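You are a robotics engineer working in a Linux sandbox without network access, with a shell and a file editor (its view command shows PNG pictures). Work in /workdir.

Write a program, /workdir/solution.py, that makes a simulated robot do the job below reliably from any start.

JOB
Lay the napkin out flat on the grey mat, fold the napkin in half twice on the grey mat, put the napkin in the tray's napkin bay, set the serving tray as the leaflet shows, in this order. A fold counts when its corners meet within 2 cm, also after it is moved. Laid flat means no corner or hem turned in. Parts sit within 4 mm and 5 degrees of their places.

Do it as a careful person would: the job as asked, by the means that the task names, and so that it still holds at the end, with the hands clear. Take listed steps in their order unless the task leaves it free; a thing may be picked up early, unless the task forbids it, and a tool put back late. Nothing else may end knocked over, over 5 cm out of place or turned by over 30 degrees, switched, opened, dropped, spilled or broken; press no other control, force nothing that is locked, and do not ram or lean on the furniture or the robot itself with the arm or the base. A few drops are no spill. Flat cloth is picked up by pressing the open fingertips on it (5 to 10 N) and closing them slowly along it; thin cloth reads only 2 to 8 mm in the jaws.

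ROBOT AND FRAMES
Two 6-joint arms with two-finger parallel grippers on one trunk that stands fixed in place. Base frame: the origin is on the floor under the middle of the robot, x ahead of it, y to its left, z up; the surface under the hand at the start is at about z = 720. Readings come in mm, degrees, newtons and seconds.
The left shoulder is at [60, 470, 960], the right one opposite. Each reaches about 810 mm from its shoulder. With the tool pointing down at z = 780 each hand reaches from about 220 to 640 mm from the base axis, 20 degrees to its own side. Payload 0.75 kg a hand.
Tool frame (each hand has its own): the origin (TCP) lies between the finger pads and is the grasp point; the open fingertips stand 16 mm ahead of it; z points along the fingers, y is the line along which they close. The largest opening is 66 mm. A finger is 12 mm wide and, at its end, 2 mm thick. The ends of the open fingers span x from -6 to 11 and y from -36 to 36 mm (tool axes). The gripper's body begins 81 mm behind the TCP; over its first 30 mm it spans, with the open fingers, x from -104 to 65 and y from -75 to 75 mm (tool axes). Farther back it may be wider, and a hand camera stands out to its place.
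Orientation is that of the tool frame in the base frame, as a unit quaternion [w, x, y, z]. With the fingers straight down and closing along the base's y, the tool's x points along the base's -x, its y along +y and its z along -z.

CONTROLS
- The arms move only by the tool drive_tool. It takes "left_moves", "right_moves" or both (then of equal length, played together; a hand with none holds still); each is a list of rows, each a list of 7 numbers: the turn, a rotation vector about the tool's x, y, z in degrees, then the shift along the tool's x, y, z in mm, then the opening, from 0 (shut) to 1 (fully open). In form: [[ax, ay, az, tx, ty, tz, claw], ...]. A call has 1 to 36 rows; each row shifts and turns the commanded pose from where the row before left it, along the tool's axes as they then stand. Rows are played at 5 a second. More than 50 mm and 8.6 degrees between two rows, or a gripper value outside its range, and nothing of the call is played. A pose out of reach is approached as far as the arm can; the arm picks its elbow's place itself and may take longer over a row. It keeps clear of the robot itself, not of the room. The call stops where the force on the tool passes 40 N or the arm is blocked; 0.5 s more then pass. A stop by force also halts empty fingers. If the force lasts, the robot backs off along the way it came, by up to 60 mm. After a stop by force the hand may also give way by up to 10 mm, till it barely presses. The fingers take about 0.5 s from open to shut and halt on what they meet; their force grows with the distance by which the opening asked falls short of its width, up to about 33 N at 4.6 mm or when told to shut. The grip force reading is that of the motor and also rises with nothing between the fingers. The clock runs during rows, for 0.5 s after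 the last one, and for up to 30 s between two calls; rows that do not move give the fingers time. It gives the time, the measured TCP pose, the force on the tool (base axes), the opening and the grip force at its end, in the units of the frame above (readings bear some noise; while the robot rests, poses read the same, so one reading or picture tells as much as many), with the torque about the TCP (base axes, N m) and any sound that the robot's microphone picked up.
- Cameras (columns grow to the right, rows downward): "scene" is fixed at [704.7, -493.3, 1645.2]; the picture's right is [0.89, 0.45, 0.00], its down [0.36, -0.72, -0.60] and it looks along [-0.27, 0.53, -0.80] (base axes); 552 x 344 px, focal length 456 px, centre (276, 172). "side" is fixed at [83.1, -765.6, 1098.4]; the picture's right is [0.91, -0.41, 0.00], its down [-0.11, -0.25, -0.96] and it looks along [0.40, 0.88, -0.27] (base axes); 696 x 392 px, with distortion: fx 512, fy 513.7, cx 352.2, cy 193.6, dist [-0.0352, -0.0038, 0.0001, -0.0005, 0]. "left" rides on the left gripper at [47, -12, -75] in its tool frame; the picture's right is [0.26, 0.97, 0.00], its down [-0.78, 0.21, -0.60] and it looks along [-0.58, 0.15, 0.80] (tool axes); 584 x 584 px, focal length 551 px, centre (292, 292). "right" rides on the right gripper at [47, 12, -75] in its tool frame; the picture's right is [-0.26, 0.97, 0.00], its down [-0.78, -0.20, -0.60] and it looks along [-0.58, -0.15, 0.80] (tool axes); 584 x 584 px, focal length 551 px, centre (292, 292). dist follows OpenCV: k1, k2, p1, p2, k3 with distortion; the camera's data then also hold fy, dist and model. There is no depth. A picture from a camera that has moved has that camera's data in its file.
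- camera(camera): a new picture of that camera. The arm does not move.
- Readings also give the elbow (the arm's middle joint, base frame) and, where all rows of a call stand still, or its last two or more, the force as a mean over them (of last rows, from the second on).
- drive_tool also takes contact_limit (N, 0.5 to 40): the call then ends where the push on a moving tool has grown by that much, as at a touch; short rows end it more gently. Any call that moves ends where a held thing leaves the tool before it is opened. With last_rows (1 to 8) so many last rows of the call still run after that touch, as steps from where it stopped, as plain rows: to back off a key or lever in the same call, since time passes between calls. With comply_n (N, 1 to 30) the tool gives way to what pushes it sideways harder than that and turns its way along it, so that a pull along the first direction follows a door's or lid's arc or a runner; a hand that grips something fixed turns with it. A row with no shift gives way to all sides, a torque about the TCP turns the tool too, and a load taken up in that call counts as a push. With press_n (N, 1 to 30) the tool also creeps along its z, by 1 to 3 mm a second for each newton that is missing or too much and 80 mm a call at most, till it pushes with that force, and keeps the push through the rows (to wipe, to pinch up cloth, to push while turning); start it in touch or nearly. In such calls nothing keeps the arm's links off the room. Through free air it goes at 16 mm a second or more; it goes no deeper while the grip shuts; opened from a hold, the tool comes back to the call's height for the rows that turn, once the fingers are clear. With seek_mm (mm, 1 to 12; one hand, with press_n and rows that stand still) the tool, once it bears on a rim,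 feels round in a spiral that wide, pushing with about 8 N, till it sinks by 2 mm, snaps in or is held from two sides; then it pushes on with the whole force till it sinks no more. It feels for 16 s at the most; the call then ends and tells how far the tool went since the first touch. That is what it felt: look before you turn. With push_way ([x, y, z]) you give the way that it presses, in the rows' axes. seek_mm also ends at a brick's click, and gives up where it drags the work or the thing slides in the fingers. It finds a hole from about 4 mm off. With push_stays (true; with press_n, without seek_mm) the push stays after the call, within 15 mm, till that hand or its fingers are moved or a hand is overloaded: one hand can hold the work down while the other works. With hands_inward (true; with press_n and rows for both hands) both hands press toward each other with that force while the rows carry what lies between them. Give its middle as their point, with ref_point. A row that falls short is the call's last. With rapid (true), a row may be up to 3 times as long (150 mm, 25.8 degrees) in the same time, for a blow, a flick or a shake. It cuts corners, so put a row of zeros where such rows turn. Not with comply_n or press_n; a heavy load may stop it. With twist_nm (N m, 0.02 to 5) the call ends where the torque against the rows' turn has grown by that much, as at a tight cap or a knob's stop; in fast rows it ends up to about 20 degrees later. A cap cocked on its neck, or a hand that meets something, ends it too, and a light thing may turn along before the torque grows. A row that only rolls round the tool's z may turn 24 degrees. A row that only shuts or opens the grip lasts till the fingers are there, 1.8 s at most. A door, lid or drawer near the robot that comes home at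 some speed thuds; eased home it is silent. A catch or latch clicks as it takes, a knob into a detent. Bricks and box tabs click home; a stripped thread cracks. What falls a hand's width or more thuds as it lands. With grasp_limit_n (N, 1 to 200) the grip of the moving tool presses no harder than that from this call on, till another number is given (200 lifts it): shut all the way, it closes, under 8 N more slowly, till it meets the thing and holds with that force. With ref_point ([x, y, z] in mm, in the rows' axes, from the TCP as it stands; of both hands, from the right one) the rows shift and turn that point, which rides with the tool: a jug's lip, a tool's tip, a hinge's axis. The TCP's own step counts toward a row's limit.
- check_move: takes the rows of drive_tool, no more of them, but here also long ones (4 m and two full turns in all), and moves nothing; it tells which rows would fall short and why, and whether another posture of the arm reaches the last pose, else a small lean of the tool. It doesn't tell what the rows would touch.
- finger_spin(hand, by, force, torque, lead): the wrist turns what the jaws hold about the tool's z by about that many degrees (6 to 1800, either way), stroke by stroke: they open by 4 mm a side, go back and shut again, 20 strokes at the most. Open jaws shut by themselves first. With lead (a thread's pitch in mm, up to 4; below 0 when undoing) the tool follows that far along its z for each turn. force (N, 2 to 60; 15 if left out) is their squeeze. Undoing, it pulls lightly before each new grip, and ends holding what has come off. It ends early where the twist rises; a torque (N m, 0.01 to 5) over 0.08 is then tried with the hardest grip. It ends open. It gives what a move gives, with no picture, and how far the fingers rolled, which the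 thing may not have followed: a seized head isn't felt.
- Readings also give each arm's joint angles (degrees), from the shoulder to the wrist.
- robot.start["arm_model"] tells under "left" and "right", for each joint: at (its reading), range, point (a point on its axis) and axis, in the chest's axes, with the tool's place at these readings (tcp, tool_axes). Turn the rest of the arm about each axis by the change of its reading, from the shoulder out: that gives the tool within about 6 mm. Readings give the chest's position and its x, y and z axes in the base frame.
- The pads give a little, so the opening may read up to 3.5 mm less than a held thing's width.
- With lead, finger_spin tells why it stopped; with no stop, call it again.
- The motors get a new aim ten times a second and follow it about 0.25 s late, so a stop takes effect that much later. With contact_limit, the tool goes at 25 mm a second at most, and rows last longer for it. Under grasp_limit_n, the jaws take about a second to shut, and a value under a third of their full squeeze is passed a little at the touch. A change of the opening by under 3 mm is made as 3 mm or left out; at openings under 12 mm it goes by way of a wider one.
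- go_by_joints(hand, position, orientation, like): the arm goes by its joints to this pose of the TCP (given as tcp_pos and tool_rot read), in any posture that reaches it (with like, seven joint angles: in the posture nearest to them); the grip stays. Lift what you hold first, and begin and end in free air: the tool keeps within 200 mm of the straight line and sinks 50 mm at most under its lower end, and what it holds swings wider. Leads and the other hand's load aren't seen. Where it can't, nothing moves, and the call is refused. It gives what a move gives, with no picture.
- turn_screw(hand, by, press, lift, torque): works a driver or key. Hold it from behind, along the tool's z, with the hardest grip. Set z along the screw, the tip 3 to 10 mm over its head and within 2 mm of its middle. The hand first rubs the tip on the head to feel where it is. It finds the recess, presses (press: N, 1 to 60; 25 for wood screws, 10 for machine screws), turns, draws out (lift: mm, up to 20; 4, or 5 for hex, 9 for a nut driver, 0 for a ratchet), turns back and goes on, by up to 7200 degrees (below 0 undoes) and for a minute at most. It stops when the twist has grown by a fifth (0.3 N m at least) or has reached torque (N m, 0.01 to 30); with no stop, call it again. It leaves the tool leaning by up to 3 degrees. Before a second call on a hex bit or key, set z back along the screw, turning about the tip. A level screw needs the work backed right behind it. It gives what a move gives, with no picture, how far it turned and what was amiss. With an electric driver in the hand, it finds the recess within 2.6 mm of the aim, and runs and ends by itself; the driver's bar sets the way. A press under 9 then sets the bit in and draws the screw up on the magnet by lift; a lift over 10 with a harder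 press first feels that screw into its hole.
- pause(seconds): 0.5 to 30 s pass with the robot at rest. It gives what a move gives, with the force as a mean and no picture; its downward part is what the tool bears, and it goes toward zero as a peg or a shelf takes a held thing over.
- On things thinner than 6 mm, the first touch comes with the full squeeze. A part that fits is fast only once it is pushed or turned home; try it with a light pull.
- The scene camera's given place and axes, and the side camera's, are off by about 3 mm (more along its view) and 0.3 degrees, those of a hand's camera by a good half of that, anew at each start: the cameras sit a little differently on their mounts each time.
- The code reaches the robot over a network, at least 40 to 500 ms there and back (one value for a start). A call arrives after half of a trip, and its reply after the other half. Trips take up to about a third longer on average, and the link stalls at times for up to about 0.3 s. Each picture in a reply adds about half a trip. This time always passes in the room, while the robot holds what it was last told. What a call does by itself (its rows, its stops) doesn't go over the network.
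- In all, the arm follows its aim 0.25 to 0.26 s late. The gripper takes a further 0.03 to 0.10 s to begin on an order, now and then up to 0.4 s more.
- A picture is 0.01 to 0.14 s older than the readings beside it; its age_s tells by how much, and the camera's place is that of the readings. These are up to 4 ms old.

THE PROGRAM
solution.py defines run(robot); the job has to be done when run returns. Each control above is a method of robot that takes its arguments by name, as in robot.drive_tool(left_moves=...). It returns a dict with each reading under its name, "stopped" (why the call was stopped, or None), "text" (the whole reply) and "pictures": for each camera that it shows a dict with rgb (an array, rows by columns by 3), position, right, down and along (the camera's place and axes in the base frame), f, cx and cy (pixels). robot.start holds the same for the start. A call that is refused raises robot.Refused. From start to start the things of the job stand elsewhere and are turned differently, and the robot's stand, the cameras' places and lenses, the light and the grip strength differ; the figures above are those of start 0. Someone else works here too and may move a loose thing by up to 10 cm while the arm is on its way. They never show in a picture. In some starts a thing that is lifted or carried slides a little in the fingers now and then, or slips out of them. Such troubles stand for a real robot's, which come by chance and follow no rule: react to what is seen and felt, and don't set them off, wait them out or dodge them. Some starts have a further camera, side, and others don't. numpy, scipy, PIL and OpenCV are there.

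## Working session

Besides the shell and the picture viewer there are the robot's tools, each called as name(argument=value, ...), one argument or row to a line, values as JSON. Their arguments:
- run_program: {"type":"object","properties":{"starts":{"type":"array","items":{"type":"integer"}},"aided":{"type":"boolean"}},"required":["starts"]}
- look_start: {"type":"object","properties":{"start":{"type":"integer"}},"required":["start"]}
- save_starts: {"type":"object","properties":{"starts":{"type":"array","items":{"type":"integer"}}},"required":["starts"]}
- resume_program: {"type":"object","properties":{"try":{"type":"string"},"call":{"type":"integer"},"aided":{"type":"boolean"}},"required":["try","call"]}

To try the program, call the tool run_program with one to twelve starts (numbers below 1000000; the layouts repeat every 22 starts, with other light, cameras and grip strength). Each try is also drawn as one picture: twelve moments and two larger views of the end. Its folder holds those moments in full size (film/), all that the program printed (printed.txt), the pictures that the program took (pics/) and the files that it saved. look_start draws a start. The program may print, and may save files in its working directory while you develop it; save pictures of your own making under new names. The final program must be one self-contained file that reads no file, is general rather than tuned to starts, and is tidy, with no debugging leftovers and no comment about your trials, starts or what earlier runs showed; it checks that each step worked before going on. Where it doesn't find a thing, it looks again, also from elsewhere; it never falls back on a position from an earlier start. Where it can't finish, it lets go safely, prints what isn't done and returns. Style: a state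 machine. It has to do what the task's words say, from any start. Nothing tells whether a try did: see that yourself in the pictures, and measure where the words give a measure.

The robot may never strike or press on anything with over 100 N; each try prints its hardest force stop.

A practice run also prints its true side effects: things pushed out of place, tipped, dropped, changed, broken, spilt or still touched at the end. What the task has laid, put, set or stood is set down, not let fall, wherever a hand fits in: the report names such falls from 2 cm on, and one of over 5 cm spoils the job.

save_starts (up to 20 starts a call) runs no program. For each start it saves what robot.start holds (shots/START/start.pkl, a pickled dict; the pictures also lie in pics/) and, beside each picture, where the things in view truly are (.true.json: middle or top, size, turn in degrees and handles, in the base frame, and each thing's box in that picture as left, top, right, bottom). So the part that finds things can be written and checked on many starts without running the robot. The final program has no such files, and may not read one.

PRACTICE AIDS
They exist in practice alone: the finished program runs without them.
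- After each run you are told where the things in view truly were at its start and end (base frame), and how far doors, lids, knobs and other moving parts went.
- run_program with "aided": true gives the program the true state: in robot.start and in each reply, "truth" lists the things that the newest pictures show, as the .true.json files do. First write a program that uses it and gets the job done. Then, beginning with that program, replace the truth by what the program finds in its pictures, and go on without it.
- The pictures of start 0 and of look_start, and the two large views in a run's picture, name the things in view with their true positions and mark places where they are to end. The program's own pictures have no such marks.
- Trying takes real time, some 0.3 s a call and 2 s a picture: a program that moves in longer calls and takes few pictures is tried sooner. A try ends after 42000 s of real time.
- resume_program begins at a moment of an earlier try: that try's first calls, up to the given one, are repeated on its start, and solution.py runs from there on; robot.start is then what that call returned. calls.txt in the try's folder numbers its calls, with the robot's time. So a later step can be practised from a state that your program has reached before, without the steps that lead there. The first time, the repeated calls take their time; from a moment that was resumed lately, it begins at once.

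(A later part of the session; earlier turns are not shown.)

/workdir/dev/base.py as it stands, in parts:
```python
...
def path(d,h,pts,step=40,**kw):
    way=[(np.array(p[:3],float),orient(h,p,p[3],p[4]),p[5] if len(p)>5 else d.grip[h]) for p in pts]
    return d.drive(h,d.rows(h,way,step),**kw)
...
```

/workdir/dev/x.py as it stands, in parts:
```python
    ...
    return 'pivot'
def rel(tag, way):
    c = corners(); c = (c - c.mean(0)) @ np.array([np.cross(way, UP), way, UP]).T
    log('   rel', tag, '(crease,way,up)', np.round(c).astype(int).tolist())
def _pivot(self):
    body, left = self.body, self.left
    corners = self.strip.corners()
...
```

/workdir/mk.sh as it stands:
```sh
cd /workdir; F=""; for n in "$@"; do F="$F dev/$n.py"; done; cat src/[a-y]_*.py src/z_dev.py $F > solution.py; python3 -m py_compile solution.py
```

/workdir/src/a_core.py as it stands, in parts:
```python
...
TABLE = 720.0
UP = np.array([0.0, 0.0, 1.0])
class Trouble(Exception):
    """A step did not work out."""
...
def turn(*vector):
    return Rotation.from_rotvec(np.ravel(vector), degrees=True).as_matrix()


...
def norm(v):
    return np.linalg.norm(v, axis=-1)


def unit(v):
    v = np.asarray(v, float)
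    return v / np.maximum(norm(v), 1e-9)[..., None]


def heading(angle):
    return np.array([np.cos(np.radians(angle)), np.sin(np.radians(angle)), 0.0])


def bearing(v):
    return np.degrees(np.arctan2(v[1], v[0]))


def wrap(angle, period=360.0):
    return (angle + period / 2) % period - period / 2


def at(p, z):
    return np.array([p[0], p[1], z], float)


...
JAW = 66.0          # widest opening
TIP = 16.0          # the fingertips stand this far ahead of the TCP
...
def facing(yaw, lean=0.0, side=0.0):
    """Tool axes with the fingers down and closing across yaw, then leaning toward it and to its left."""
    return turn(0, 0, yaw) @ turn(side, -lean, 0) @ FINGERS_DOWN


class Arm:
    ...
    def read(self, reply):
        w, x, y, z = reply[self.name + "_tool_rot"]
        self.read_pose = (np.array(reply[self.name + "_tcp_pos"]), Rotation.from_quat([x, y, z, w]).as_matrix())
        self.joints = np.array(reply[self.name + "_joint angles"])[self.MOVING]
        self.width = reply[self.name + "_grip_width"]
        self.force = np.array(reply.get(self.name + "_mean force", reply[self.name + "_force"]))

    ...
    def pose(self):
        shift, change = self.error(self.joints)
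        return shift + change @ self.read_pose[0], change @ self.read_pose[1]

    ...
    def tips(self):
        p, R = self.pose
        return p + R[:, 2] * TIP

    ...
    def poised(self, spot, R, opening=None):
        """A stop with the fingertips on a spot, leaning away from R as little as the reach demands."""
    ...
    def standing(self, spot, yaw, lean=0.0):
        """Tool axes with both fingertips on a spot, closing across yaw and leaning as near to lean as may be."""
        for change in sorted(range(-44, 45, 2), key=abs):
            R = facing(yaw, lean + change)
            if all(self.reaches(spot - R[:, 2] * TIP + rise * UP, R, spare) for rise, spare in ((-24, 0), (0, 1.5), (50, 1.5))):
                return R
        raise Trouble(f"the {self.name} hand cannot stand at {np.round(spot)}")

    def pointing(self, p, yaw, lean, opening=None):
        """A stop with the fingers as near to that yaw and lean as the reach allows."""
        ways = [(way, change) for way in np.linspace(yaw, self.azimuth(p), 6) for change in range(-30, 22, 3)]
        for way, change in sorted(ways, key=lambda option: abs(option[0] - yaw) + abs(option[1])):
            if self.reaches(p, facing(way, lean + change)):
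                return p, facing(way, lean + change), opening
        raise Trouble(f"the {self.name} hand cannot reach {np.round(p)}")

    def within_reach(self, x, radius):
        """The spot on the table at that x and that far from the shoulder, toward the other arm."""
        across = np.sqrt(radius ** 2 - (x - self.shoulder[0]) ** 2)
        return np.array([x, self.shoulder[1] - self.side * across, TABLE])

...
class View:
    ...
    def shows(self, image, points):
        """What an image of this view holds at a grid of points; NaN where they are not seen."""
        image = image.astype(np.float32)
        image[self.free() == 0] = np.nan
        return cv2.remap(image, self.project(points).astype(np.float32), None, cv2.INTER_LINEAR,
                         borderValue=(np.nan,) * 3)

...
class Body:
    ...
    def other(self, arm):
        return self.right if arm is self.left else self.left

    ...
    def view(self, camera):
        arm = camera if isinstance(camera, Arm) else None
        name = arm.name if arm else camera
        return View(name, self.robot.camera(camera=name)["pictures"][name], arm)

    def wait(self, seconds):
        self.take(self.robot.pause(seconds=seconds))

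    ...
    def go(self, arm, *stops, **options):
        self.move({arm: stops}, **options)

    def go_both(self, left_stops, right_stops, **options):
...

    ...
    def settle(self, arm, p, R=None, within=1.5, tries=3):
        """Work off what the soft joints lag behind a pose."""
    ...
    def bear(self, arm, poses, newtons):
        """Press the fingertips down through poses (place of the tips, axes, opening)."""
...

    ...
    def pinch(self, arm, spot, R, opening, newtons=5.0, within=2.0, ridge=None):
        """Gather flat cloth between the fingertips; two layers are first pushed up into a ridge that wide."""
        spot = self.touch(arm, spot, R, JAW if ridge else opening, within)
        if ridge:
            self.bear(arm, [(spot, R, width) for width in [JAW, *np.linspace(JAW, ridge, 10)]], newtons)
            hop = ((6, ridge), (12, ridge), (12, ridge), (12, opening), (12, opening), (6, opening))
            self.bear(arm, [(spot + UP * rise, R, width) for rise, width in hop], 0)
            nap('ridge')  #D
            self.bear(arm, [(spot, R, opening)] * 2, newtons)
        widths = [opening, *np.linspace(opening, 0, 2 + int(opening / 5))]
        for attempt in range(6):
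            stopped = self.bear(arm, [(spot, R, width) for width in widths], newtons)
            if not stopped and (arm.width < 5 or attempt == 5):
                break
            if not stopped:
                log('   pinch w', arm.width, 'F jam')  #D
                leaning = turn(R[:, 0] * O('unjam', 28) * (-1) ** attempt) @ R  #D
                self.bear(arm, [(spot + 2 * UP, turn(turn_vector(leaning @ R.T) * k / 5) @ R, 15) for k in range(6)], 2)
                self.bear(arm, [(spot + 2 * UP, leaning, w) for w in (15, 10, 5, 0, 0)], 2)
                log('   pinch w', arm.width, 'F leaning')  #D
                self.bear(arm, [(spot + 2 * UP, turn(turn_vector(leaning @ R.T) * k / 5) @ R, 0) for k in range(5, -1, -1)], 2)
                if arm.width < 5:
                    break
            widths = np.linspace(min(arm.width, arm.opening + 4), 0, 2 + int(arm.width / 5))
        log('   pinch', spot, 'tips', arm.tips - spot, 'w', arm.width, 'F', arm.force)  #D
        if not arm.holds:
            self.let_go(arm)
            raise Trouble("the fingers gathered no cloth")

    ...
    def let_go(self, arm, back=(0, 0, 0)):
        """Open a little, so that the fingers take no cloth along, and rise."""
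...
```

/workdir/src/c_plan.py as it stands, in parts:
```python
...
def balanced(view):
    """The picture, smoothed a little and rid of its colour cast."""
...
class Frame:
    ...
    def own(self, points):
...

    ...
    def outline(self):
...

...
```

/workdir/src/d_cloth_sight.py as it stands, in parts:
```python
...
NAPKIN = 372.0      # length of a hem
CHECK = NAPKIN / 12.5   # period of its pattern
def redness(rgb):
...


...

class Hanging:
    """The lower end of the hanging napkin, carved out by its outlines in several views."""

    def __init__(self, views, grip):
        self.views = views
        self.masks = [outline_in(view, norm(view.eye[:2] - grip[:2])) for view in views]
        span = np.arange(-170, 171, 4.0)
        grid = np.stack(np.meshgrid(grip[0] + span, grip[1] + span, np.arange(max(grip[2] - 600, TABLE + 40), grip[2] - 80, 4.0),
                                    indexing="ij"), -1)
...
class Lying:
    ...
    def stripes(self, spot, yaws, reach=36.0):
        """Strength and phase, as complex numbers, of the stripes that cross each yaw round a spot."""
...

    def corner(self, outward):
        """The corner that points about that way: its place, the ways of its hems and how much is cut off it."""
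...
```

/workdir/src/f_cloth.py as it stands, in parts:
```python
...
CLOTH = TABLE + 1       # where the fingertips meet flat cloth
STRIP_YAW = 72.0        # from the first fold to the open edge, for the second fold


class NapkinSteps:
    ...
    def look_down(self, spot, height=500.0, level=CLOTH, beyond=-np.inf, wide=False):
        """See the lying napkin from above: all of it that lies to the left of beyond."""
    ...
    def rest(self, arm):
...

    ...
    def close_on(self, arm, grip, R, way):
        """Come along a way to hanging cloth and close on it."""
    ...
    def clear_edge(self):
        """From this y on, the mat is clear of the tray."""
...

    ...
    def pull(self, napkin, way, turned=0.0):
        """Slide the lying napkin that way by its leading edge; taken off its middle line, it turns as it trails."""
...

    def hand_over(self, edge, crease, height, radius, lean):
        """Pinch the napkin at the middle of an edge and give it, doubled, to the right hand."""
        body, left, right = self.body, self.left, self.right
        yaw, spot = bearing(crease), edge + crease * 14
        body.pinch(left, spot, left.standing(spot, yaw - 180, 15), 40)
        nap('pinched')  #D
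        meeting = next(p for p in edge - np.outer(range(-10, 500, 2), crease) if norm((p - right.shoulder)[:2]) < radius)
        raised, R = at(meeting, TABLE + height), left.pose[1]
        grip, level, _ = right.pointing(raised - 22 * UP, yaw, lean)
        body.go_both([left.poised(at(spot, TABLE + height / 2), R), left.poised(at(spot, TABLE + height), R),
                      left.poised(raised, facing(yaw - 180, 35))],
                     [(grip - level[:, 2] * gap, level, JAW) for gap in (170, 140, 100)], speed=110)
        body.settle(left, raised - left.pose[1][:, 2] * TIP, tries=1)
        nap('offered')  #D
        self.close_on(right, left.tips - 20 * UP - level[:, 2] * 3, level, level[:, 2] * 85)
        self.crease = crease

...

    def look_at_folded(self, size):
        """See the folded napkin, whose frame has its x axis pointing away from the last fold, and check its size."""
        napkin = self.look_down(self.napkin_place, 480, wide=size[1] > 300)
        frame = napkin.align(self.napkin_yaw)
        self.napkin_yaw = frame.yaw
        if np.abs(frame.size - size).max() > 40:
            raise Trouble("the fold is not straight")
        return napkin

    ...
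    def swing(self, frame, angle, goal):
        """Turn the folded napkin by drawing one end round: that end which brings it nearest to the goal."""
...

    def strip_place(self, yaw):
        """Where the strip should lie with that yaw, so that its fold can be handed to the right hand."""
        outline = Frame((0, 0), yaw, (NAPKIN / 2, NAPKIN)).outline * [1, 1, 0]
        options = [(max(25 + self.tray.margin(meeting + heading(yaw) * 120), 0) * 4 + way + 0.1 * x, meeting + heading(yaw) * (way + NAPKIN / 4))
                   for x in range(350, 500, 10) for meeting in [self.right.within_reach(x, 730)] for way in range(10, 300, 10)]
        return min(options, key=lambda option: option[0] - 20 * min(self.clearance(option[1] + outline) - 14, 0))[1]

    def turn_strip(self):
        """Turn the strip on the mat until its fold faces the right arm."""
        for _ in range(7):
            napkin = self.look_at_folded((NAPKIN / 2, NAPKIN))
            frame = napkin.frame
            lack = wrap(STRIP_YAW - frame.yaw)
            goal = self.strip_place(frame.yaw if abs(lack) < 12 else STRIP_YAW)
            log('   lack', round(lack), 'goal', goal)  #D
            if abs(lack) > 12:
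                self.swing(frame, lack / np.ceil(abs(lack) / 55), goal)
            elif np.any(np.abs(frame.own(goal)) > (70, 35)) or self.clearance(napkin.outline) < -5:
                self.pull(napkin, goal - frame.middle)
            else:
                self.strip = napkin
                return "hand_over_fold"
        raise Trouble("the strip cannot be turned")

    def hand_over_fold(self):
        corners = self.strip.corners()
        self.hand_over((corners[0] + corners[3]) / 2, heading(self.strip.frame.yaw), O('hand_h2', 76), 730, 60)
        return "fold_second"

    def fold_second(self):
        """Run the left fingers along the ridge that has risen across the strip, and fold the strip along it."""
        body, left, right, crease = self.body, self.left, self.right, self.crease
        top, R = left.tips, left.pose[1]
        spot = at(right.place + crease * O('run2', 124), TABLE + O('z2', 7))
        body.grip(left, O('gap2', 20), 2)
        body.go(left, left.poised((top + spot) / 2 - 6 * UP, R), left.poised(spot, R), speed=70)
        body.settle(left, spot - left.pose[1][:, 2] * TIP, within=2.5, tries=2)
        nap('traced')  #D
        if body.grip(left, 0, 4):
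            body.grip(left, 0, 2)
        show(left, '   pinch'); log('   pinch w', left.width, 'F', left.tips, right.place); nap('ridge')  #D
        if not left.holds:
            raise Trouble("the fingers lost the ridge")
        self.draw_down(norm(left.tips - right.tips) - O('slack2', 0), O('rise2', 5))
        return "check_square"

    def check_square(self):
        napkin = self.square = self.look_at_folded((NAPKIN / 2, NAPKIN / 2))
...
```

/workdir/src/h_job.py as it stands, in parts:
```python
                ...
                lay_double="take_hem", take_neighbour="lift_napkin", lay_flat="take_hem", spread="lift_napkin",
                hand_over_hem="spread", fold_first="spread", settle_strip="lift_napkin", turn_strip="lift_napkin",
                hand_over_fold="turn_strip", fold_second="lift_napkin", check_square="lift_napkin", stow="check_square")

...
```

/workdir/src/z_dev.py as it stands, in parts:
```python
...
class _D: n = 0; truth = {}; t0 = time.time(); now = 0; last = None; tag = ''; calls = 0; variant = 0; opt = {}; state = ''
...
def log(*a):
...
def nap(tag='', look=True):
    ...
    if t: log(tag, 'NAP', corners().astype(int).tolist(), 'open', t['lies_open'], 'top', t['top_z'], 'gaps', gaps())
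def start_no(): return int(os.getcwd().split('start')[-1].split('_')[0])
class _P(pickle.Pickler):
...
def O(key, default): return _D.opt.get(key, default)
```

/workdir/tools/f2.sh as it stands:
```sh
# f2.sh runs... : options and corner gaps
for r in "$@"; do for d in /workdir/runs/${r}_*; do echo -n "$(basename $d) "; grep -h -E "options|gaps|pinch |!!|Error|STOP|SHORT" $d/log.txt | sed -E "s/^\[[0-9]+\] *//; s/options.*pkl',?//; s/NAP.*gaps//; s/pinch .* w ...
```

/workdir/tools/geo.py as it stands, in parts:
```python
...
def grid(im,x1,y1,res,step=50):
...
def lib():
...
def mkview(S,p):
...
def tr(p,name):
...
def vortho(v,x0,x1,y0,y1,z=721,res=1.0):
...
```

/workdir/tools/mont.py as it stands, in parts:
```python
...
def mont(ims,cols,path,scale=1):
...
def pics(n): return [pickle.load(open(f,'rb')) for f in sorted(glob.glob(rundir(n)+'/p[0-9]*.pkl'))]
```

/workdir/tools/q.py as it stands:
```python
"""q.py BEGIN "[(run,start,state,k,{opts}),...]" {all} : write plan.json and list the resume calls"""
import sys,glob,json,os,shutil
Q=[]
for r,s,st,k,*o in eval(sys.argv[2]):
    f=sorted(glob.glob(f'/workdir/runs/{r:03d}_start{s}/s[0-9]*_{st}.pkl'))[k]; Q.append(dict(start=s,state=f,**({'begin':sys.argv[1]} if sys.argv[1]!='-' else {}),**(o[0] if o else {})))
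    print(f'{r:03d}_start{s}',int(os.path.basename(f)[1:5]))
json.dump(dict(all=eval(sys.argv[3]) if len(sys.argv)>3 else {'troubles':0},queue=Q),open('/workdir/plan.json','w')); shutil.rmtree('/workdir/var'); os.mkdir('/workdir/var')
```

View /workdir/view/m.png

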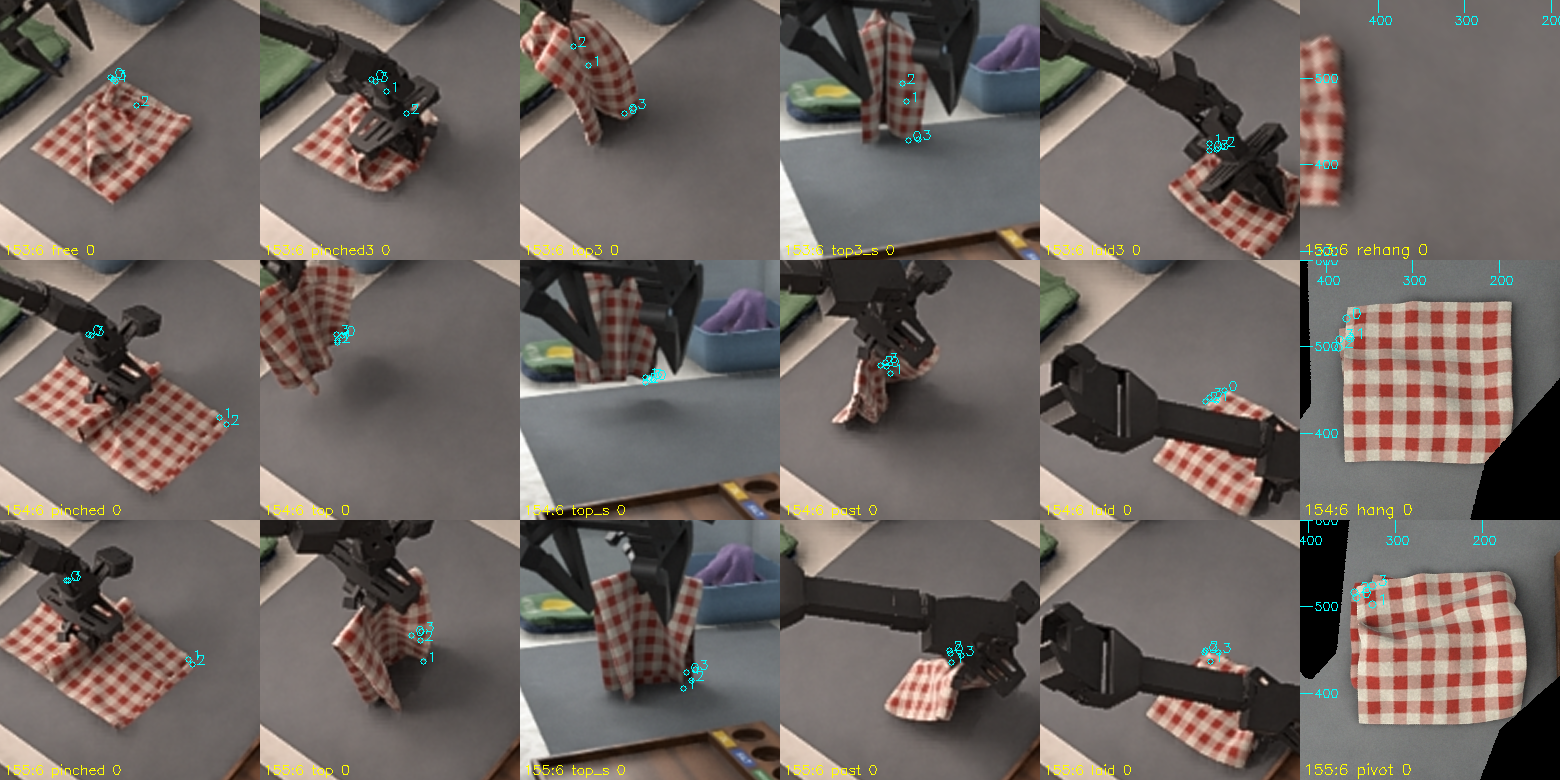

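```bash
cd /workdir && cat tools/geo.py | head -70; cat tools/st.py
```

```text
import sys;sys.path.insert(0,'/workdir/tools')
from mont import *
from scipy.spatial.transform import Rotation as Rot
from scipy.optimize import least_squares
np.set_printoptions(suppress=True,precision=2,linewidth=200)
def camR(p):
    R=np.array([p['right'],p['down'],p['along']]).T
    u,_,vt=np.linalg.svd(R); return u@vt
def proj(p,X,R=None,C=None):
    R=camR(p) if R is None else R; C=p['position'] if C is None else C
    c=(np.atleast_2d(X)-C)@R
    x=c[:,:2]/c[:,2:]
    if 'dist' in p:
        k=p['dist'];r2=(x**2).sum(1,keepdims=True);x=x*(1+k[0]*r2+k[1]*r2**2)
    return x*[p['f'],p.get('fy',p['f'])]+[p['cx'],p['cy']]
def circ(c,r,n=40):
    a=np.linspace(0,2*np.pi,n);return np.c_[c[0]+r*np.cos(a),c[1]+r*np.sin(a),np.full(n,c[2])]
def trayT(t):
    a=np.radians(t['yaw']+90);R=np.array([[np.cos(a),-np.sin(a),0],[np.sin(a),np.cos(a),0],[0,0,1]])
    return lambda X:np.atleast_2d(X)@R.T+[t['centre'][0],t['centre'][1],0]
def draw(im,p,X,col=(0,255,255),R=None,C=None,s=1):
    R_=camR(p) if R is None else R; C_=p['position'] if C is None else C
    if (((X-C_)@R_)[:,2]<10).any(): return
    u=proj(p,X,R,C)
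    cv2.polylines(im,[np.round((u*s-0.5)*16).astype(np.int32)],False,col,1,cv2.LINE_AA,4)
def overlay(p,T,R=None,C=None):
    im=p['rgb'].copy();f=trayT(T['serving tray'])
    rect=np.array([[-165,-135,740],[165,-135,740],[165,135,740],[-165,135,740],[-165,-135,740.]])
    for i in range(4): draw(im,p,f(np.linspace(rect[i],rect[i+1],2)),R=R,C=C)
    for k,r,z in [('salt pot',22,766),('oregano pot',22,766),('pepper pot',22,766),('oil cruet',11,815),('blue lid',22,728),('green lid',22,728),('black lid',22,728),('yellow stopper',11.5,744)]:
        draw(im,p,circ([*T[k]['centre'][:2],z],r),R=R,C=C)
    return im
def ortho(p,x0,x1,y0,y1,z,res=1.0,f=None,R=None,C=None):
    xs=np.arange(x1,x0,-res);ys=np.arange(y1,y0,-res)
    X=np.stack([*np.meshgrid(xs,ys,indexing='ij'),np.full((len(xs),len(ys)),float(z))],-1).reshape(-1,3)
    if f: X=f(X)
    u=(proj(p,X,R,C)-0.5).reshape(len(xs),len(ys),2).astype(np.float32)
    return cv2.remap(p['rgb'],u[...,0],u[...,1],cv2.INTER_CUBIC)
def grid(im,x1,y1,res,step=50):
    im=im.copy()
    for x in np.arange(np.floor(x1/step)*step,x1-im.shape[0]*res,-step):
        r=int((x1-x)/res);cv2.line(im,(0,r),(12,r),(0,255,255),1);cv2.putText(im,str(int(x)),(14,r+4),0,0.4,(0,255,255),1)
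    for y in np.arange(np.floor(y1/step)*step,y1-im.shape[1]*res,-step):
        r=int((y1-y)/res);cv2.line(im,(r,0),(r,12),(0,255,255),1);cv2.putText(im,str(int(y)),(r-10,24),0,0.4,(0,255,255),1)
    return im
import types
def lib():
    m=types.ModuleType('lib'); src=''.join(open(f).read() for f in sorted(glob.glob('/workdir/src/[a-y]_*.py')))
    exec(compile(src,'lib','exec'),m.__dict__); return m
_model=load(0)['arm_model']
def mkview(S,p):
    arm=None
    if p['cam'] in('left','right'):
        st=dict(p['read']);st['arm_model']=_model
        arm=S.Arm(p['cam'],st)
        if 'cal' in p: arm.offsets,arm.mount=p['cal'][p['cam']]
    return S.View(p['cam'],p,arm)
def tr(p,name):
    for t in p['truth'] or []:
        if t['name']==name: return t
def marked(S,p):
    v=mkview(S,p);im=p['rgb'].copy();n=tr(p,'napkin')
    if n:
        for k,u in enumerate(v.project(np.array(n['own_corners']))):
            if abs(u).max()<3000:
                cv2.circle(im,tuple(int(x) for x in u),6,(0,255,255),1);cv2.putText(im,str(k),(int(u[0])+7,int(u[1])),0,0.5,(0,255,255),1)
    return im
def vortho(v,x0,x1,y0,y1,z=721,res=1.0):
    xs=np.arange(x1,x0,-res);ys=np.arange(y1,y0,-res)
    X=np.stack([*np.meshgrid(xs,ys,indexing='ij'),np.full((len(xs),len(ys)),float(z))],-1)
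"""st.py RUN:start "[(state,k),...]" N box cols : top mosaics of the k-th look of a state"""
import sys;sys.path.insert(0,'/workdir/tools')
from geo import *
import warnings;warnings.simplefilter('ignore')
S=lib();N=int(sys.argv[2]);box=eval(sys.argv[3]);ims=[]
for r,st,k in eval(sys.argv[1]):
    P=pics(r);G=[]
    for i,p in enumerate(P):
        if p['tag']=='down' and p['state']==st:
            if i and P[i-1]['tag']=='down' and P[i-1]['state']==st and G and p['calls']-P[i-1]['calls']<4: G[-1].append(p)
            else: G.append([p])
    if k>=len(G): ims.append(np.zeros((N,N,3),np.uint8));continue
    res=(box[1]-box[0])/N; xs=np.arange(box[1],box[0],-res)[:N];ys=np.arange(box[3],box[2],-res)[:N]
    X=np.stack([*np.meshgrid(xs,ys,indexing='ij'),np.full((len(xs),len(ys)),721.)],-1)
    im=np.full((len(xs),len(ys),3),np.nan,np.float32)
    for p in G[k]:
        v=mkview(S,p);a=v.shows(v.rgb,X);im=np.where(np.isnan(im),a,im)
    im=grid(np.nan_to_num(im).astype(np.uint8),box[1],box[3],res,100);n=tr(G[k][-1],'napkin')
    for j,c in enumerate(n['own_corners'] if n else []):
        u=(int((box[3]-c[1])/res),int((box[1]-c[0])/res));cv2.circle(im,u,4,(0,255,255),1);cv2.putText(im,str(j),(u[0]+5,u[1]),0,0.5,(0,255,255),1)
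    cv2.putText(im,f"{r} {st} {k}",(3,N-6),0,0.5,(255,255,0),1);ims.append(im)
mont(ims,int(sys.argv[4]),'/workdir/view/m.png')
```

```bash
cd /workdir && python3 - <<'E'
import sys;sys.path.insert(0,'/workdir/tools')
from geo import *
import warnings;warnings.simplefilter('ignore')
S=lib();ims=[]
def mark(im,q,x1,y1,res,col,t=''):
    u=(int((y1-q[1])/res),int((x1-q[0])/res));cv2.circle(im,u,4,col,1);cv2.putText(im,t,(u[0]+5,u[1]),0,0.5,col,1)
P=[p for p in pics('142:6') if p['tag']=='down' and p['calls']<=229][-2:]
for p in P:
    v=mkview(S,p);im=vortho(v,330,570,230,650,723,0.6)
    for j,c in enumerate(tr(p,'napkin')['own_corners']): mark(im,c,570,650,0.6,(0,255,255),str(j))
    mark(im,(454,440.3),570,650,0.6,(0,0,255));ims.append(grid(im,570,650,0.6))
for r in('151:6','152:6'):
    p=[p for p in pics(r) if p['tag']=='w!'][0];v=mkview(S,p);im=vortho(v,330,570,230,650,723,0.6)
    t=v.arm.tips;R=v.arm.pose[1];print(t)
    for s in(-32,0,32): mark(im,t+R[:,1]*s,570,650,0.6,(0,255,0))
    ims.append(grid(im,570,650,0.6))
mont(ims,2,'/workdir/view/m.png')
E
```

```text
[453.25 440.44 722.94]
[451.83 433.1  722.97]
```

View /workdir/view/m.png

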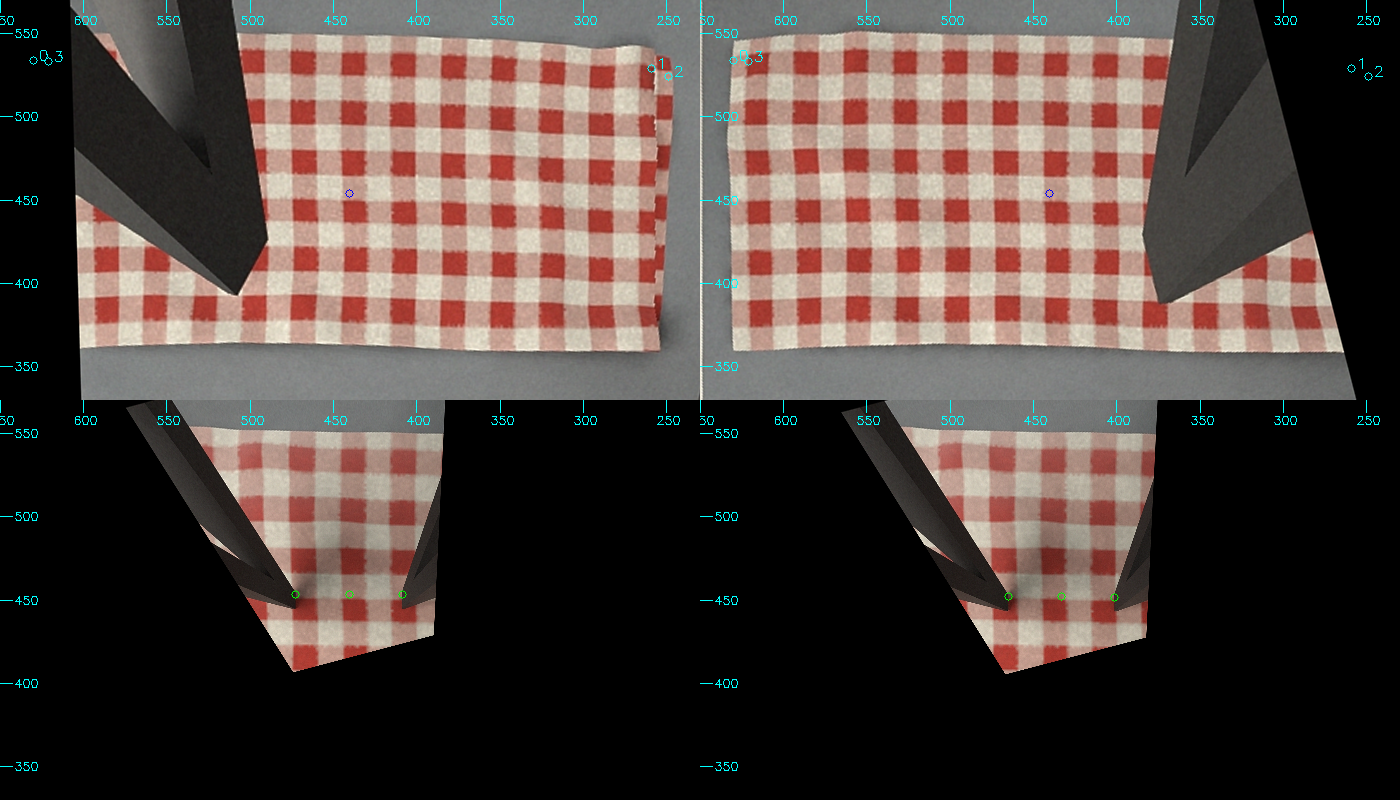

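```bash
cd /workdir && python3 - <<'E'
s=open('src/a_core.py').read()
a=s.index("        widths = [opening, *np.linspace(opening, 0, 2 + int(opening / 5))]")
b=s.index("        log('   pinch', spot, 'tips'")
s=s[:a]+'''        widths = [opening, *np.linspace(opening, 0, 2 + int(opening / 5))]
        for _ in range(3):
            if not self.bear(arm, [(spot, R, width) for width in widths], newtons):
                break
            widths = np.linspace(arm.width, 0, 2 + int(arm.width / 5))
        for side in (1, -1, 1, -1) if ridge else ():
            if arm.width < 5:
                break
            # The ridge's flat top props the jaws apart until it is rocked over.
            log('   pinch w', arm.width, 'F jam')  #D
            rocked = [turn(R[:, 0] * side * angle) @ R for angle in (6, 12, 18, 24, 28, 28, 22, 15, 8, 0)]
            self.bear(arm, [(spot + 2 * UP, axes, 15 if k < 4 else 0) for k, axes in enumerate(rocked)], 2)
            log('   pinch w', arm.width, 'F rocked')  #D
            self.bear(arm, [(spot, R, width) for width in (4, 0, 0)], newtons)
'''+s[b:]
open('src/a_core.py','w').write(s)
E
sh mk.sh main x && K="((0,90,0),(-110,150,-15),(-170,140,-25),(-120,195,0),(-30,190,10),(60,140,25),(140,95,38),(200,50,40),(240,14,40))" && python3 tools/q.py hang "[(142,6,'pivot',0,dict(keys=$K))]*3" "{'troubles':0,'side':1}"
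```

```text
142_start6 229
142_start6 229
142_start6 229
```

resume_program(
  try="142_start6",
  call=229,
  aided=true,
)

```text
start 6: the program ran to its end; ended at 473 s after 28 calls; force stops 0; side effects: none; picture: runs/156_start6/film.png
truly, at the start (base frame, mm): napkin middle [356.0, -28.0, 747.0], its own corners [[263.0, 68.0, 727.0], [301.0, -100.0, 727.0], [350.0, -38.0, 797.0], [444.0, 70.0, 727.0]], 21% lying open; grey mat top [518.0, 370.0, 720.0], turned -90.0 degrees; tray's napkin bay top [345.0, -21.0, 726.0], turned -89.0 degrees; serving tray middle [385.0, -20.0, 730.0], turned -89.0 degrees; oil cruet middle [603.0, -199.0, 767.0], turned 83.0 degrees; yellow stopper middle [549.0, -279.0, 733.0], turned 86.0 degrees; salt pot middle [442.0, -247.0, 743.0], turned -38.0 degrees; blue lid middle [480.0, -364.0, 732.0], turned -91.0 degrees; oregano pot middle [357.0, -249.0, 743.0], turned -5.0 degrees; green lid middle [341.0, -349.0, 732.0], turned -11.0 degrees; pepper pot middle [275.0, -221.0, 743.0], turned 3.0 degrees; black lid middle [250.0, -316.0, 732.0], turned 95.0 degrees; caper jar middle [443.0, -525.0, 753.0], turned -90.0 degrees; olive oil tin middle [312.0, -525.0, 740.0], turned 0.0 degrees; sea salt box middle [533.0, -520.0, 740.0], turned -86.0 degrees; shipping label middle [593.0, -645.0, 795.0], turned -90.0 degrees
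truly, at the end (base frame, mm): napkin middle [443.0, 267.0, 726.0], its own corners [[520.0, 367.0, 721.0], [512.0, 349.0, 721.0], [508.0, 369.0, 721.0], [508.0, 371.0, 723.0]], 25% lying open; grey mat top [518.0, 370.0, 720.0], turned -90.0 degrees; tray's napkin bay top [345.0, -21.0, 726.0], turned -89.0 degrees; serving tray middle [385.0, -20.0, 730.0], turned -89.0 degrees; oil cruet middle [603.0, -199.0, 767.0], turned 83.0 degrees; yellow stopper middle [549.0, -279.0, 733.0], turned 86.0 degrees; salt pot middle [442.0, -247.0, 743.0], turned -38.0 degrees; blue lid middle [480.0, -364.0, 732.0], turned -91.0 degrees; oregano pot middle [357.0, -249.0, 743.0], turned -5.0 degrees; green lid middle [341.0, -349.0, 732.0], turned -11.0 degrees; pepper pot middle [275.0, -221.0, 743.0], turned 3.0 degrees; black lid middle [250.0, -316.0, 732.0], turned 95.0 degrees; olive oil tin middle [312.0, -525.0, 740.0], turned 0.0 degrees; caper jar middle [443.0, -525.0, 753.0], turned -90.0 degrees
```

resume_program(
  try="142_start6",
  call=229,
  aided=true,
)

```text
start 6: the program ran to its end; ended at 474 s after 26 calls; force stops 0; side effects: none; picture: runs/157_start6/film.png
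truly, at the start (base frame, mm): napkin middle [356.0, -28.0, 747.0], its own corners [[263.0, 68.0, 727.0], [301.0, -100.0, 727.0], [350.0, -38.0, 797.0], [444.0, 70.0, 727.0]], 21% lying open; grey mat top [518.0, 370.0, 720.0], turned -90.0 degrees; tray's napkin bay top [345.0, -21.0, 726.0], turned -89.0 degrees; serving tray middle [385.0, -20.0, 730.0], turned -89.0 degrees; oil cruet middle [603.0, -199.0, 767.0], turned 83.0 degrees; yellow stopper middle [549.0, -279.0, 733.0], turned 86.0 degrees; salt pot middle [442.0, -247.0, 743.0], turned -38.0 degrees; blue lid middle [480.0, -364.0, 732.0], turned -91.0 degrees; oregano pot middle [357.0, -249.0, 743.0], turned -5.0 degrees; green lid middle [341.0, -349.0, 732.0], turned -11.0 degrees; pepper pot middle [275.0, -221.0, 743.0], turned 3.0 degrees; black lid middle [250.0, -316.0, 732.0], turned 95.0 degrees; caper jar middle [443.0, -525.0, 753.0], turned -90.0 degrees; olive oil tin middle [312.0, -525.0, 740.0], turned 0.0 degrees; sea salt box middle [533.0, -520.0, 740.0], turned -86.0 degrees; shipping label middle [593.0, -645.0, 795.0], turned -90.0 degrees
truly, at the end (base frame, mm): napkin middle [439.0, 285.0, 728.0], its own corners [[457.0, 392.0, 724.0], [529.0, 355.0, 724.0], [503.0, 376.0, 721.0], [488.0, 383.0, 744.0]], 24% lying open; grey mat top [518.0, 370.0, 720.0], turned -90.0 degrees; tray's napkin bay top [345.0, -21.0, 726.0], turned -89.0 degrees; serving tray middle [385.0, -20.0, 730.0], turned -89.0 degrees; oil cruet middle [603.0, -199.0, 767.0], turned 83.0 degrees; yellow stopper middle [549.0, -279.0, 733.0], turned 86.0 degrees; salt pot middle [442.0, -247.0, 743.0], turned -38.0 degrees; blue lid middle [480.0, -364.0, 732.0], turned -91.0 degrees; oregano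 pot middle [357.0, -249.0, 743.0], turned -5.0 degrees; green lid middle [341.0, -349.0, 732.0], turned -11.0 degrees; pepper pot middle [275.0, -221.0, 743.0], turned 3.0 degrees; black lid middle [250.0, -316.0, 732.0], turned 95.0 degrees; olive oil tin middle [312.0, -525.0, 740.0], turned 0.0 degrees; caper jar middle [443.0, -525.0, 753.0], turned -90.0 degrees
```

resume_program(
  try="142_start6",
  call=229,
  aided=true,
)

```text
start 6: the program ran to its end; ended at 482 s after 28 calls; force stops 0; side effects: none; picture: runs/158_start6/film.png
truly, at the start (base frame, mm): napkin middle [356.0, -28.0, 747.0], its own corners [[263.0, 68.0, 727.0], [301.0, -100.0, 727.0], [350.0, -38.0, 797.0], [444.0, 70.0, 727.0]], 21% lying open; grey mat top [518.0, 370.0, 720.0], turned -90.0 degrees; tray's napkin bay top [345.0, -21.0, 726.0], turned -89.0 degrees; serving tray middle [385.0, -20.0, 730.0], turned -89.0 degrees; oil cruet middle [603.0, -199.0, 767.0], turned 83.0 degrees; yellow stopper middle [549.0, -279.0, 733.0], turned 86.0 degrees; salt pot middle [442.0, -247.0, 743.0], turned -38.0 degrees; blue lid middle [480.0, -364.0, 732.0], turned -91.0 degrees; oregano pot middle [357.0, -249.0, 743.0], turned -5.0 degrees; green lid middle [341.0, -349.0, 732.0], turned -11.0 degrees; pepper pot middle [275.0, -221.0, 743.0], turned 3.0 degrees; black lid middle [250.0, -316.0, 732.0], turned 95.0 degrees; caper jar middle [443.0, -525.0, 753.0], turned -90.0 degrees; olive oil tin middle [312.0, -525.0, 740.0], turned 0.0 degrees; sea salt box middle [533.0, -520.0, 740.0], turned -86.0 degrees; shipping label middle [593.0, -645.0, 795.0], turned -90.0 degrees
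truly, at the end (base frame, mm): napkin middle [441.0, 268.0, 728.0], its own corners [[521.0, 365.0, 726.0], [509.0, 340.0, 721.0], [507.0, 366.0, 721.0], [508.0, 355.0, 730.0]], 24% lying open; grey mat top [518.0, 370.0, 720.0], turned -90.0 degrees; tray's napkin bay top [345.0, -21.0, 726.0], turned -89.0 degrees; serving tray middle [385.0, -20.0, 730.0], turned -89.0 degrees; oil cruet middle [603.0, -199.0, 767.0], turned 83.0 degrees; yellow stopper middle [549.0, -279.0, 733.0], turned 86.0 degrees; salt pot middle [442.0, -247.0, 743.0], turned -38.0 degrees; blue lid middle [480.0, -364.0, 732.0], turned -91.0 degrees; oregano pot middle [357.0, -249.0, 743.0], turned -5.0 degrees; green lid middle [341.0, -349.0, 732.0], turned -11.0 degrees; pepper pot middle [275.0, -221.0, 743.0], turned 3.0 degrees; black lid middle [250.0, -316.0, 732.0], turned 95.0 degrees; olive oil tin middle [312.0, -525.0, 740.0], turned 0.0 degrees; caper jar middle [443.0, -525.0, 753.0], turned -90.0 degrees
```

```bash
cd /workdir; sh tools/f2.sh 156 157 158 | sed 's/keys[^|]*//'; grep -h -E "rel (pinched|end)" runs/15[678]_*/log.txt; python3 tools/row.py "156 157 158" 6 "top top_s past past_s laid @hang" "(450,440,790)" "(300,600,130,430)" 250
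```

```text
156_start6  begin: hang,|STOP drive_tool stopped in row 6 (left hand): the held thing left the tool; the commanded pose is now the measured one|ridge  [333,10,335,8,343,325]|pinch w 8.6 F jam|pinch w 2.3 F rocked|w 2.3|pinched  [295,18,310,3,313,292]|top  [40,20,44,16,60,24]|past  [37,20,23,13,27,36]|laid  [19,20,2,11,11,22]|
157_start6  begin: hang,|ridge  [349,10,350,9,359,340]|w 3.2|pinched  [314,14,323,5,328,309]|top  [42,13,47,7,54,35]|past  [53,13,43,8,51,44]|laid  [80,33,28,39,48,52]|
158_start6  begin: hang,|STOP drive_tool stopped in row 6 (left hand): the held thing left the tool; the commanded pose is now the measured one|ridge  [333,10,335,8,343,325]|pinch w 8.4 F jam|pinch w 2.3 F rocked|w 2.3|pinched  [296,17,310,3,313,293]|top  [40,18,43,15,58,25]|past  [28,18,24,8,29,26]|laid  [28,26,14,16,14,17]|
[244]    rel pinched (crease,way,up) [[-1, -153, 0], [0, 142, 0], [4, 160, 0], [-2, -150, 0]]
[257]    rel end (crease,way,up) [[-8, -3, 0], [0, 15, 0], [4, -5, 0], [4, -7, 2]]
[242]    rel pinched (crease,way,up) [[-3, -162, 0], [2, 152, 0], [5, 166, 0], [-4, -157, 0]]
[255]    rel end (crease,way,up) [[37, -15, -4], [-35, 21, -4], [-9, 0, -7], [6, -6, 16]]
[244]    rel pinched (crease,way,up) [[-1, -153, 0], [0, 143, 0], [4, 160, 0], [-2, -150, 0]]
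[257]    rel end (crease,way,up) [[-10, -9, 2], [2, 17, -4], [4, -9, -4], [3, 2, 6]]
```

View /workdir/view/m.png

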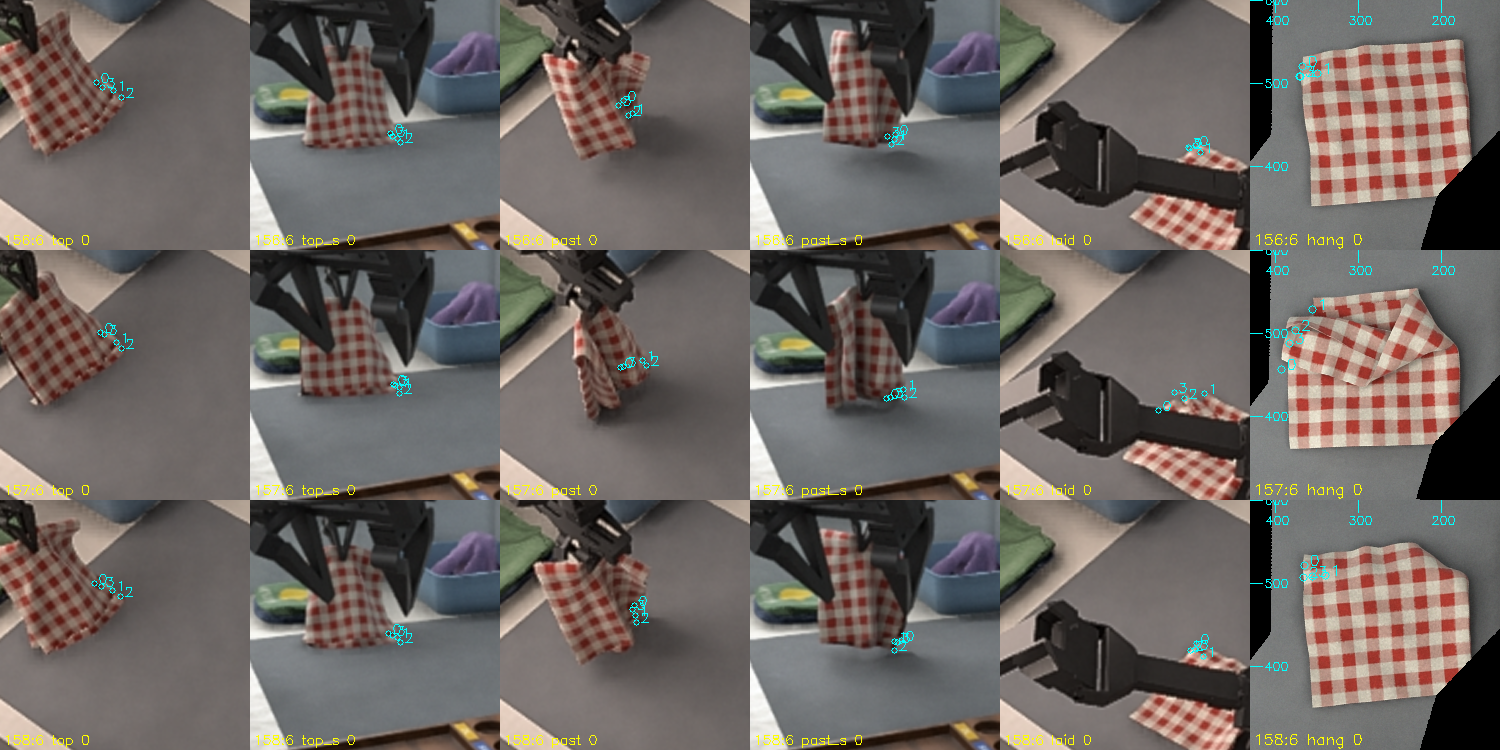

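```bash
cd /workdir && python3 - <<'E'
s=open('src/d_cloth_sight.py').read()
s=s.replace('''class Hanging:''','''def stripe_border(view, spot, way):
    """The spot, moved that way or back onto the nearest border between two stripes."""
    steps, rows = np.arange(-44.0, 45.0), np.arange(-30.0, 31.0, 2)[:, None]
    red = view.shows(redness(balanced(view)), spot + rows[..., None] * np.cross(way, UP) + steps[:, None] * way)
    weights = np.isfinite(red) * np.cos(steps / 90 * np.pi) ** 2 * np.cos(rows / 64 * np.pi) + 1e-9
    red = np.clip(np.nan_to_num(red), 0, 0.25)
    wave = ((red - np.average(red, 1, weights, keepdims=True)) * weights).sum(0) @ np.exp(-2j * np.pi / CHECK * steps)
    return spot + way * wrap(CHECK * (0.25 - np.angle(wave) / (2 * np.pi)), CHECK / 2)


class Hanging:''')
open('src/d_cloth_sight.py','w').write(s)

s=open('src/f_cloth.py').read()
s=s.replace('''STRIP_YAW = 72.0        # from the first fold to the open edge, for the second fold
''','')
a=s.index("    def hand_over(self, edge"); b=s.index("    def look_at_folded")
s=s[:a]+'''    def pinch_middle(self, spot, yaw, lean, opening, **options):
        """Pinch the napkin on its middle line, which runs between two stripes, along yaw and close by the spot."""
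        body, left = self.body, self.left
        R = left.standing(spot, yaw, lean)
        body.go(left, (spot - R[:, 2] * TIP + 50 * UP, R, JAW), speed=180)
        _D.tag = 'line!'  #D
        line = stripe_border(body.view(left), spot + UP, heading(yaw + 90)) - UP
        log('   line off', round((line - spot) @ heading(yaw + 90), 1))  #D
        body.pinch(left, line + heading(yaw + 90) * O('bias', 0), R, opening, within=O('within', 1.5), **options)
        nap('pinched')  #D
        return line

    def hand_over_hem(self):
        """Pinch the middle of the right hem and give it, doubled, to the right hand."""
        body, left, right, corners = self.body, self.left, self.right, self.flat.corners()
        hem = corners[:2].mean(0)
        crease = self.crease = unit(corners[2:].mean(0) - hem)
        yaw = bearing(crease)
        spot = self.pinch_middle(hem + crease * 14, yaw - 180, 15, 40)
        meeting = next(p for p in spot - np.outer(range(4, 500, 2), crease) if norm((p - right.shoulder)[:2]) < 766)
        raised, R = at(meeting, TABLE + 215), left.pose[1]
        grip, level, _ = right.pointing(raised - 22 * UP, yaw, 76)
        body.go_both([left.poised(at(spot, TABLE + 108), R), left.poised(at(spot, TABLE + 215), R),
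                      left.poised(raised, facing(yaw - 180, 35))],
                     [(grip - level[:, 2] * gap, level, JAW) for gap in (170, 140, 100)], speed=110)
        body.settle(left, raised - left.pose[1][:, 2] * TIP, tries=1)
        nap('offered')  #D
        self.close_on(right, left.tips - 20 * UP - level[:, 2] * 3, level, level[:, 2] * 85)
        body.grip(left, 40, 2)
        body.go(left, (left.place + crease * 40 + 60 * UP, None, JAW))
        return "pinch_hem"

    def pinch_hem(self):
        """Pinch the middle of the left hem too."""
        right = self.right
        napkin = self.look_down(right.tips + self.crease * 250, beyond=right.tips[1] + 220)
        far, near = (napkin.corner(bearing(self.crease) + angle)[0] for angle in (-40, 40))
        along, spot = unit(far - near), (far + near) / 2
        crease = np.cross(UP, along)
        log('   corners', far, near, round(norm(far - near)))  #D
        if abs(norm(far - near) - NAPKIN) > 80:
            raise Trouble("the left hem does not lie open")
        hem = napkin.outline[np.abs((napkin.outline - spot) @ along) < 18]
        self.pinch_middle(spot + crease * (np.percentile((hem - spot) @ crease, 85) - 16), bearing(crease), 0, 40)
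        return "fold_first"

    def fold_first(self):
        """Lift the napkin by the line between the hands and draw it down taut, so that the halves lie on each other."""
        body, left, right = self.body, self.left, self.right
        far, near = right.within_reach(575, 762), right.within_reach(338, 712)
        way, span, rise = unit(near - far), NAPKIN - 51, O('rise1', 10)
        crease = np.cross(way, UP)
        R = turn(0, 0, wrap(bearing(crease) - bearing(left.pose[1][:, 1]) + 90, 180)) @ left.pose[1]

        def pair(share, height):
            grip = at(far + (near - far) * share, TABLE + height)
            lean = np.interp(height, (34, 56, 80), (50, 60, 72))
            ahead = span + TIP * np.sin(np.radians(lean))
            return left.poised(grip + crease * ahead + rise * UP, R), right.pointing(grip, bearing(crease), lean)

        level = right.tips + unit(at(left.tips - right.tips, 0)) * span + rise * UP
        body.go(left, left.poised(level, left.pose[1]), speed=130)
        body.go_both([left.poised(at(level, TABLE + 205 + rise), left.pose[1]), pair(0.0, 205)[0]],
                     [right.pointing(at(right.place, TABLE + 205), bearing(self.crease), 72), pair(0.0, 205)[1]], speed=130)
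        body.wait(1.0)
        nap('hang'); log('   span', round(norm(left.tips - right.tips)), round(span), left.force, right.force, left.width, right.width)  #D
        body.go_both(*zip(*[pair(*key) for key in ((0.05, 165), (0.25, 140), (0.55, 110), (0.8, 70), (1.0, 36))]), speed=100)
        nap('laid')  #D
        if not left.holds or not right.holds:
            raise Trouble("the napkin slipped from a hand")
        body.grip(right, 30, 2)
        body.go(right, (right.place - right.pose[1][:, 2] * 70 + 30 * UP, right.pose[1], None), speed=150)
        body.go(right, self.rest(right), speed=230)
        nap('free')  #D
        body.go(left, left.poised(at(left.tips + way * 20, TABLE + 16), left.pose[1]), speed=80)
        body.let_go(left, way * 15)
        self.napkin_place, self.napkin_yaw = near + crease * NAPKIN / 2 - way * NAPKIN / 4, bearing(-way)
        return "settle_strip"

'''+s[b:]
a=s.index("    def strip_place(self")
s=s[:a]+'''    def turn_strip(self):
        """Turn and slide the strip until it points at the tray, with room to be folded toward it."""
        goal = np.array([max(self.mat.corners[:, 0].min() + 150, 420), self.clear_edge() + O('room', 335), TABLE])
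        for _ in range(6):
            napkin = self.look_at_folded((NAPKIN / 2, NAPKIN))
            frame = napkin.frame
            log('   yaw', round(frame.yaw), 'goal', goal)  #D
            if abs(frame.yaw) > 12:
                self.swing(frame, -frame.yaw, goal)
            elif np.any(np.abs(frame.own(goal)) > (45, 20)):
                self.pull(napkin, goal - frame.middle)
            else:
                self.strip = napkin
                return "fold_second"
        raise Trouble("the strip cannot be turned")

    def fold_second(self):
        """Pinch the strip's middle and carry it over the near half, which turns over under the far one."""
        body, left, corners = self.body, self.left, self.strip.corners()
        way = unit(corners[:2].sum(0) - corners[2:].sum(0))
        yaw = bearing(way) + 90
        rel('start', way)  #D
        spot = self.pinch_middle(corners.mean(0) + heading(yaw) * O('off', 0), yaw, 0, JAW, newtons=12, ridge=26)
        rel('pinched', way)  #D
        keys = O('keys', ((0, 80, 0), (70, 140, 8), (130, 150, 18), (190, 130, 28), (245, 90, 38), (280, 45, 40), (300, 14, 40)))
        stops = [left.poised(at(spot + way * run, TABLE + height), facing(yaw, 0, pitch)) for run, height, pitch in keys]
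        body.go(left, *stops[:3], speed=O('speed', 100)); nap('top'); stops = stops[3:]  #D
        body.go(left, *stops, speed=O('speed', 100))
        nap('laid2')  #D
        if not left.holds:
            raise Trouble("the napkin slipped from the hand")
        body.let_go(left, way * 15)
        self.napkin_place, self.napkin_yaw = spot + way * (keys[-1][0] - 60), bearing(-way)
        return "check_square"

    def check_square(self):
        napkin = self.square = self.look_at_folded((NAPKIN / 2, NAPKIN / 2))
        nap('square', False); rel('end', -heading(self.napkin_yaw))  #D
        return None
'''
open('src/f_cloth.py','w').write(s)
s=open('src/z_dev.py').read()
s=s.replace("def start_no()","""def rel(tag, way):
    if not _D.truth: return
    c = corners(); c = (c - c.mean(0)) @ np.array([np.cross(way, UP), way, UP]).T
    log('   rel', tag, '(crease,way,up)', np.round(c).astype(int).tolist())
def start_no()""")
open('src/z_dev.py','w').write(s)
s=open('src/h_job.py').read()
s=s.replace('hand_over_hem="spread", fold_first="spread"','hand_over_hem="spread", pinch_hem="spread", fold_first="spread"').replace('hand_over_fold="turn_strip", ','')
open('src/h_job.py','w').write(s)
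E
sh mk.sh main && ls runs/110_start{2,5,6,14,19}/s*hand_over_hem* && python3 tools/q.py - "[(110,6,'hand_over_hem',0,{}),(110,14,'hand_over_hem',0,{}),(110,19,'hand_over_hem',0,{})]" "{'troubles':0,'side':1}"
```

```text
runs/110_start14/s0112_hand_over_hem.pkl
runs/110_start19/s0095_hand_over_hem.pkl
runs/110_start2/s0164_hand_over_hem.pkl
runs/110_start5/s0108_hand_over_hem.pkl
runs/110_start6/s0165_hand_over_hem.pkl
110_start6 165
110_start14 112
110_start19 95
```

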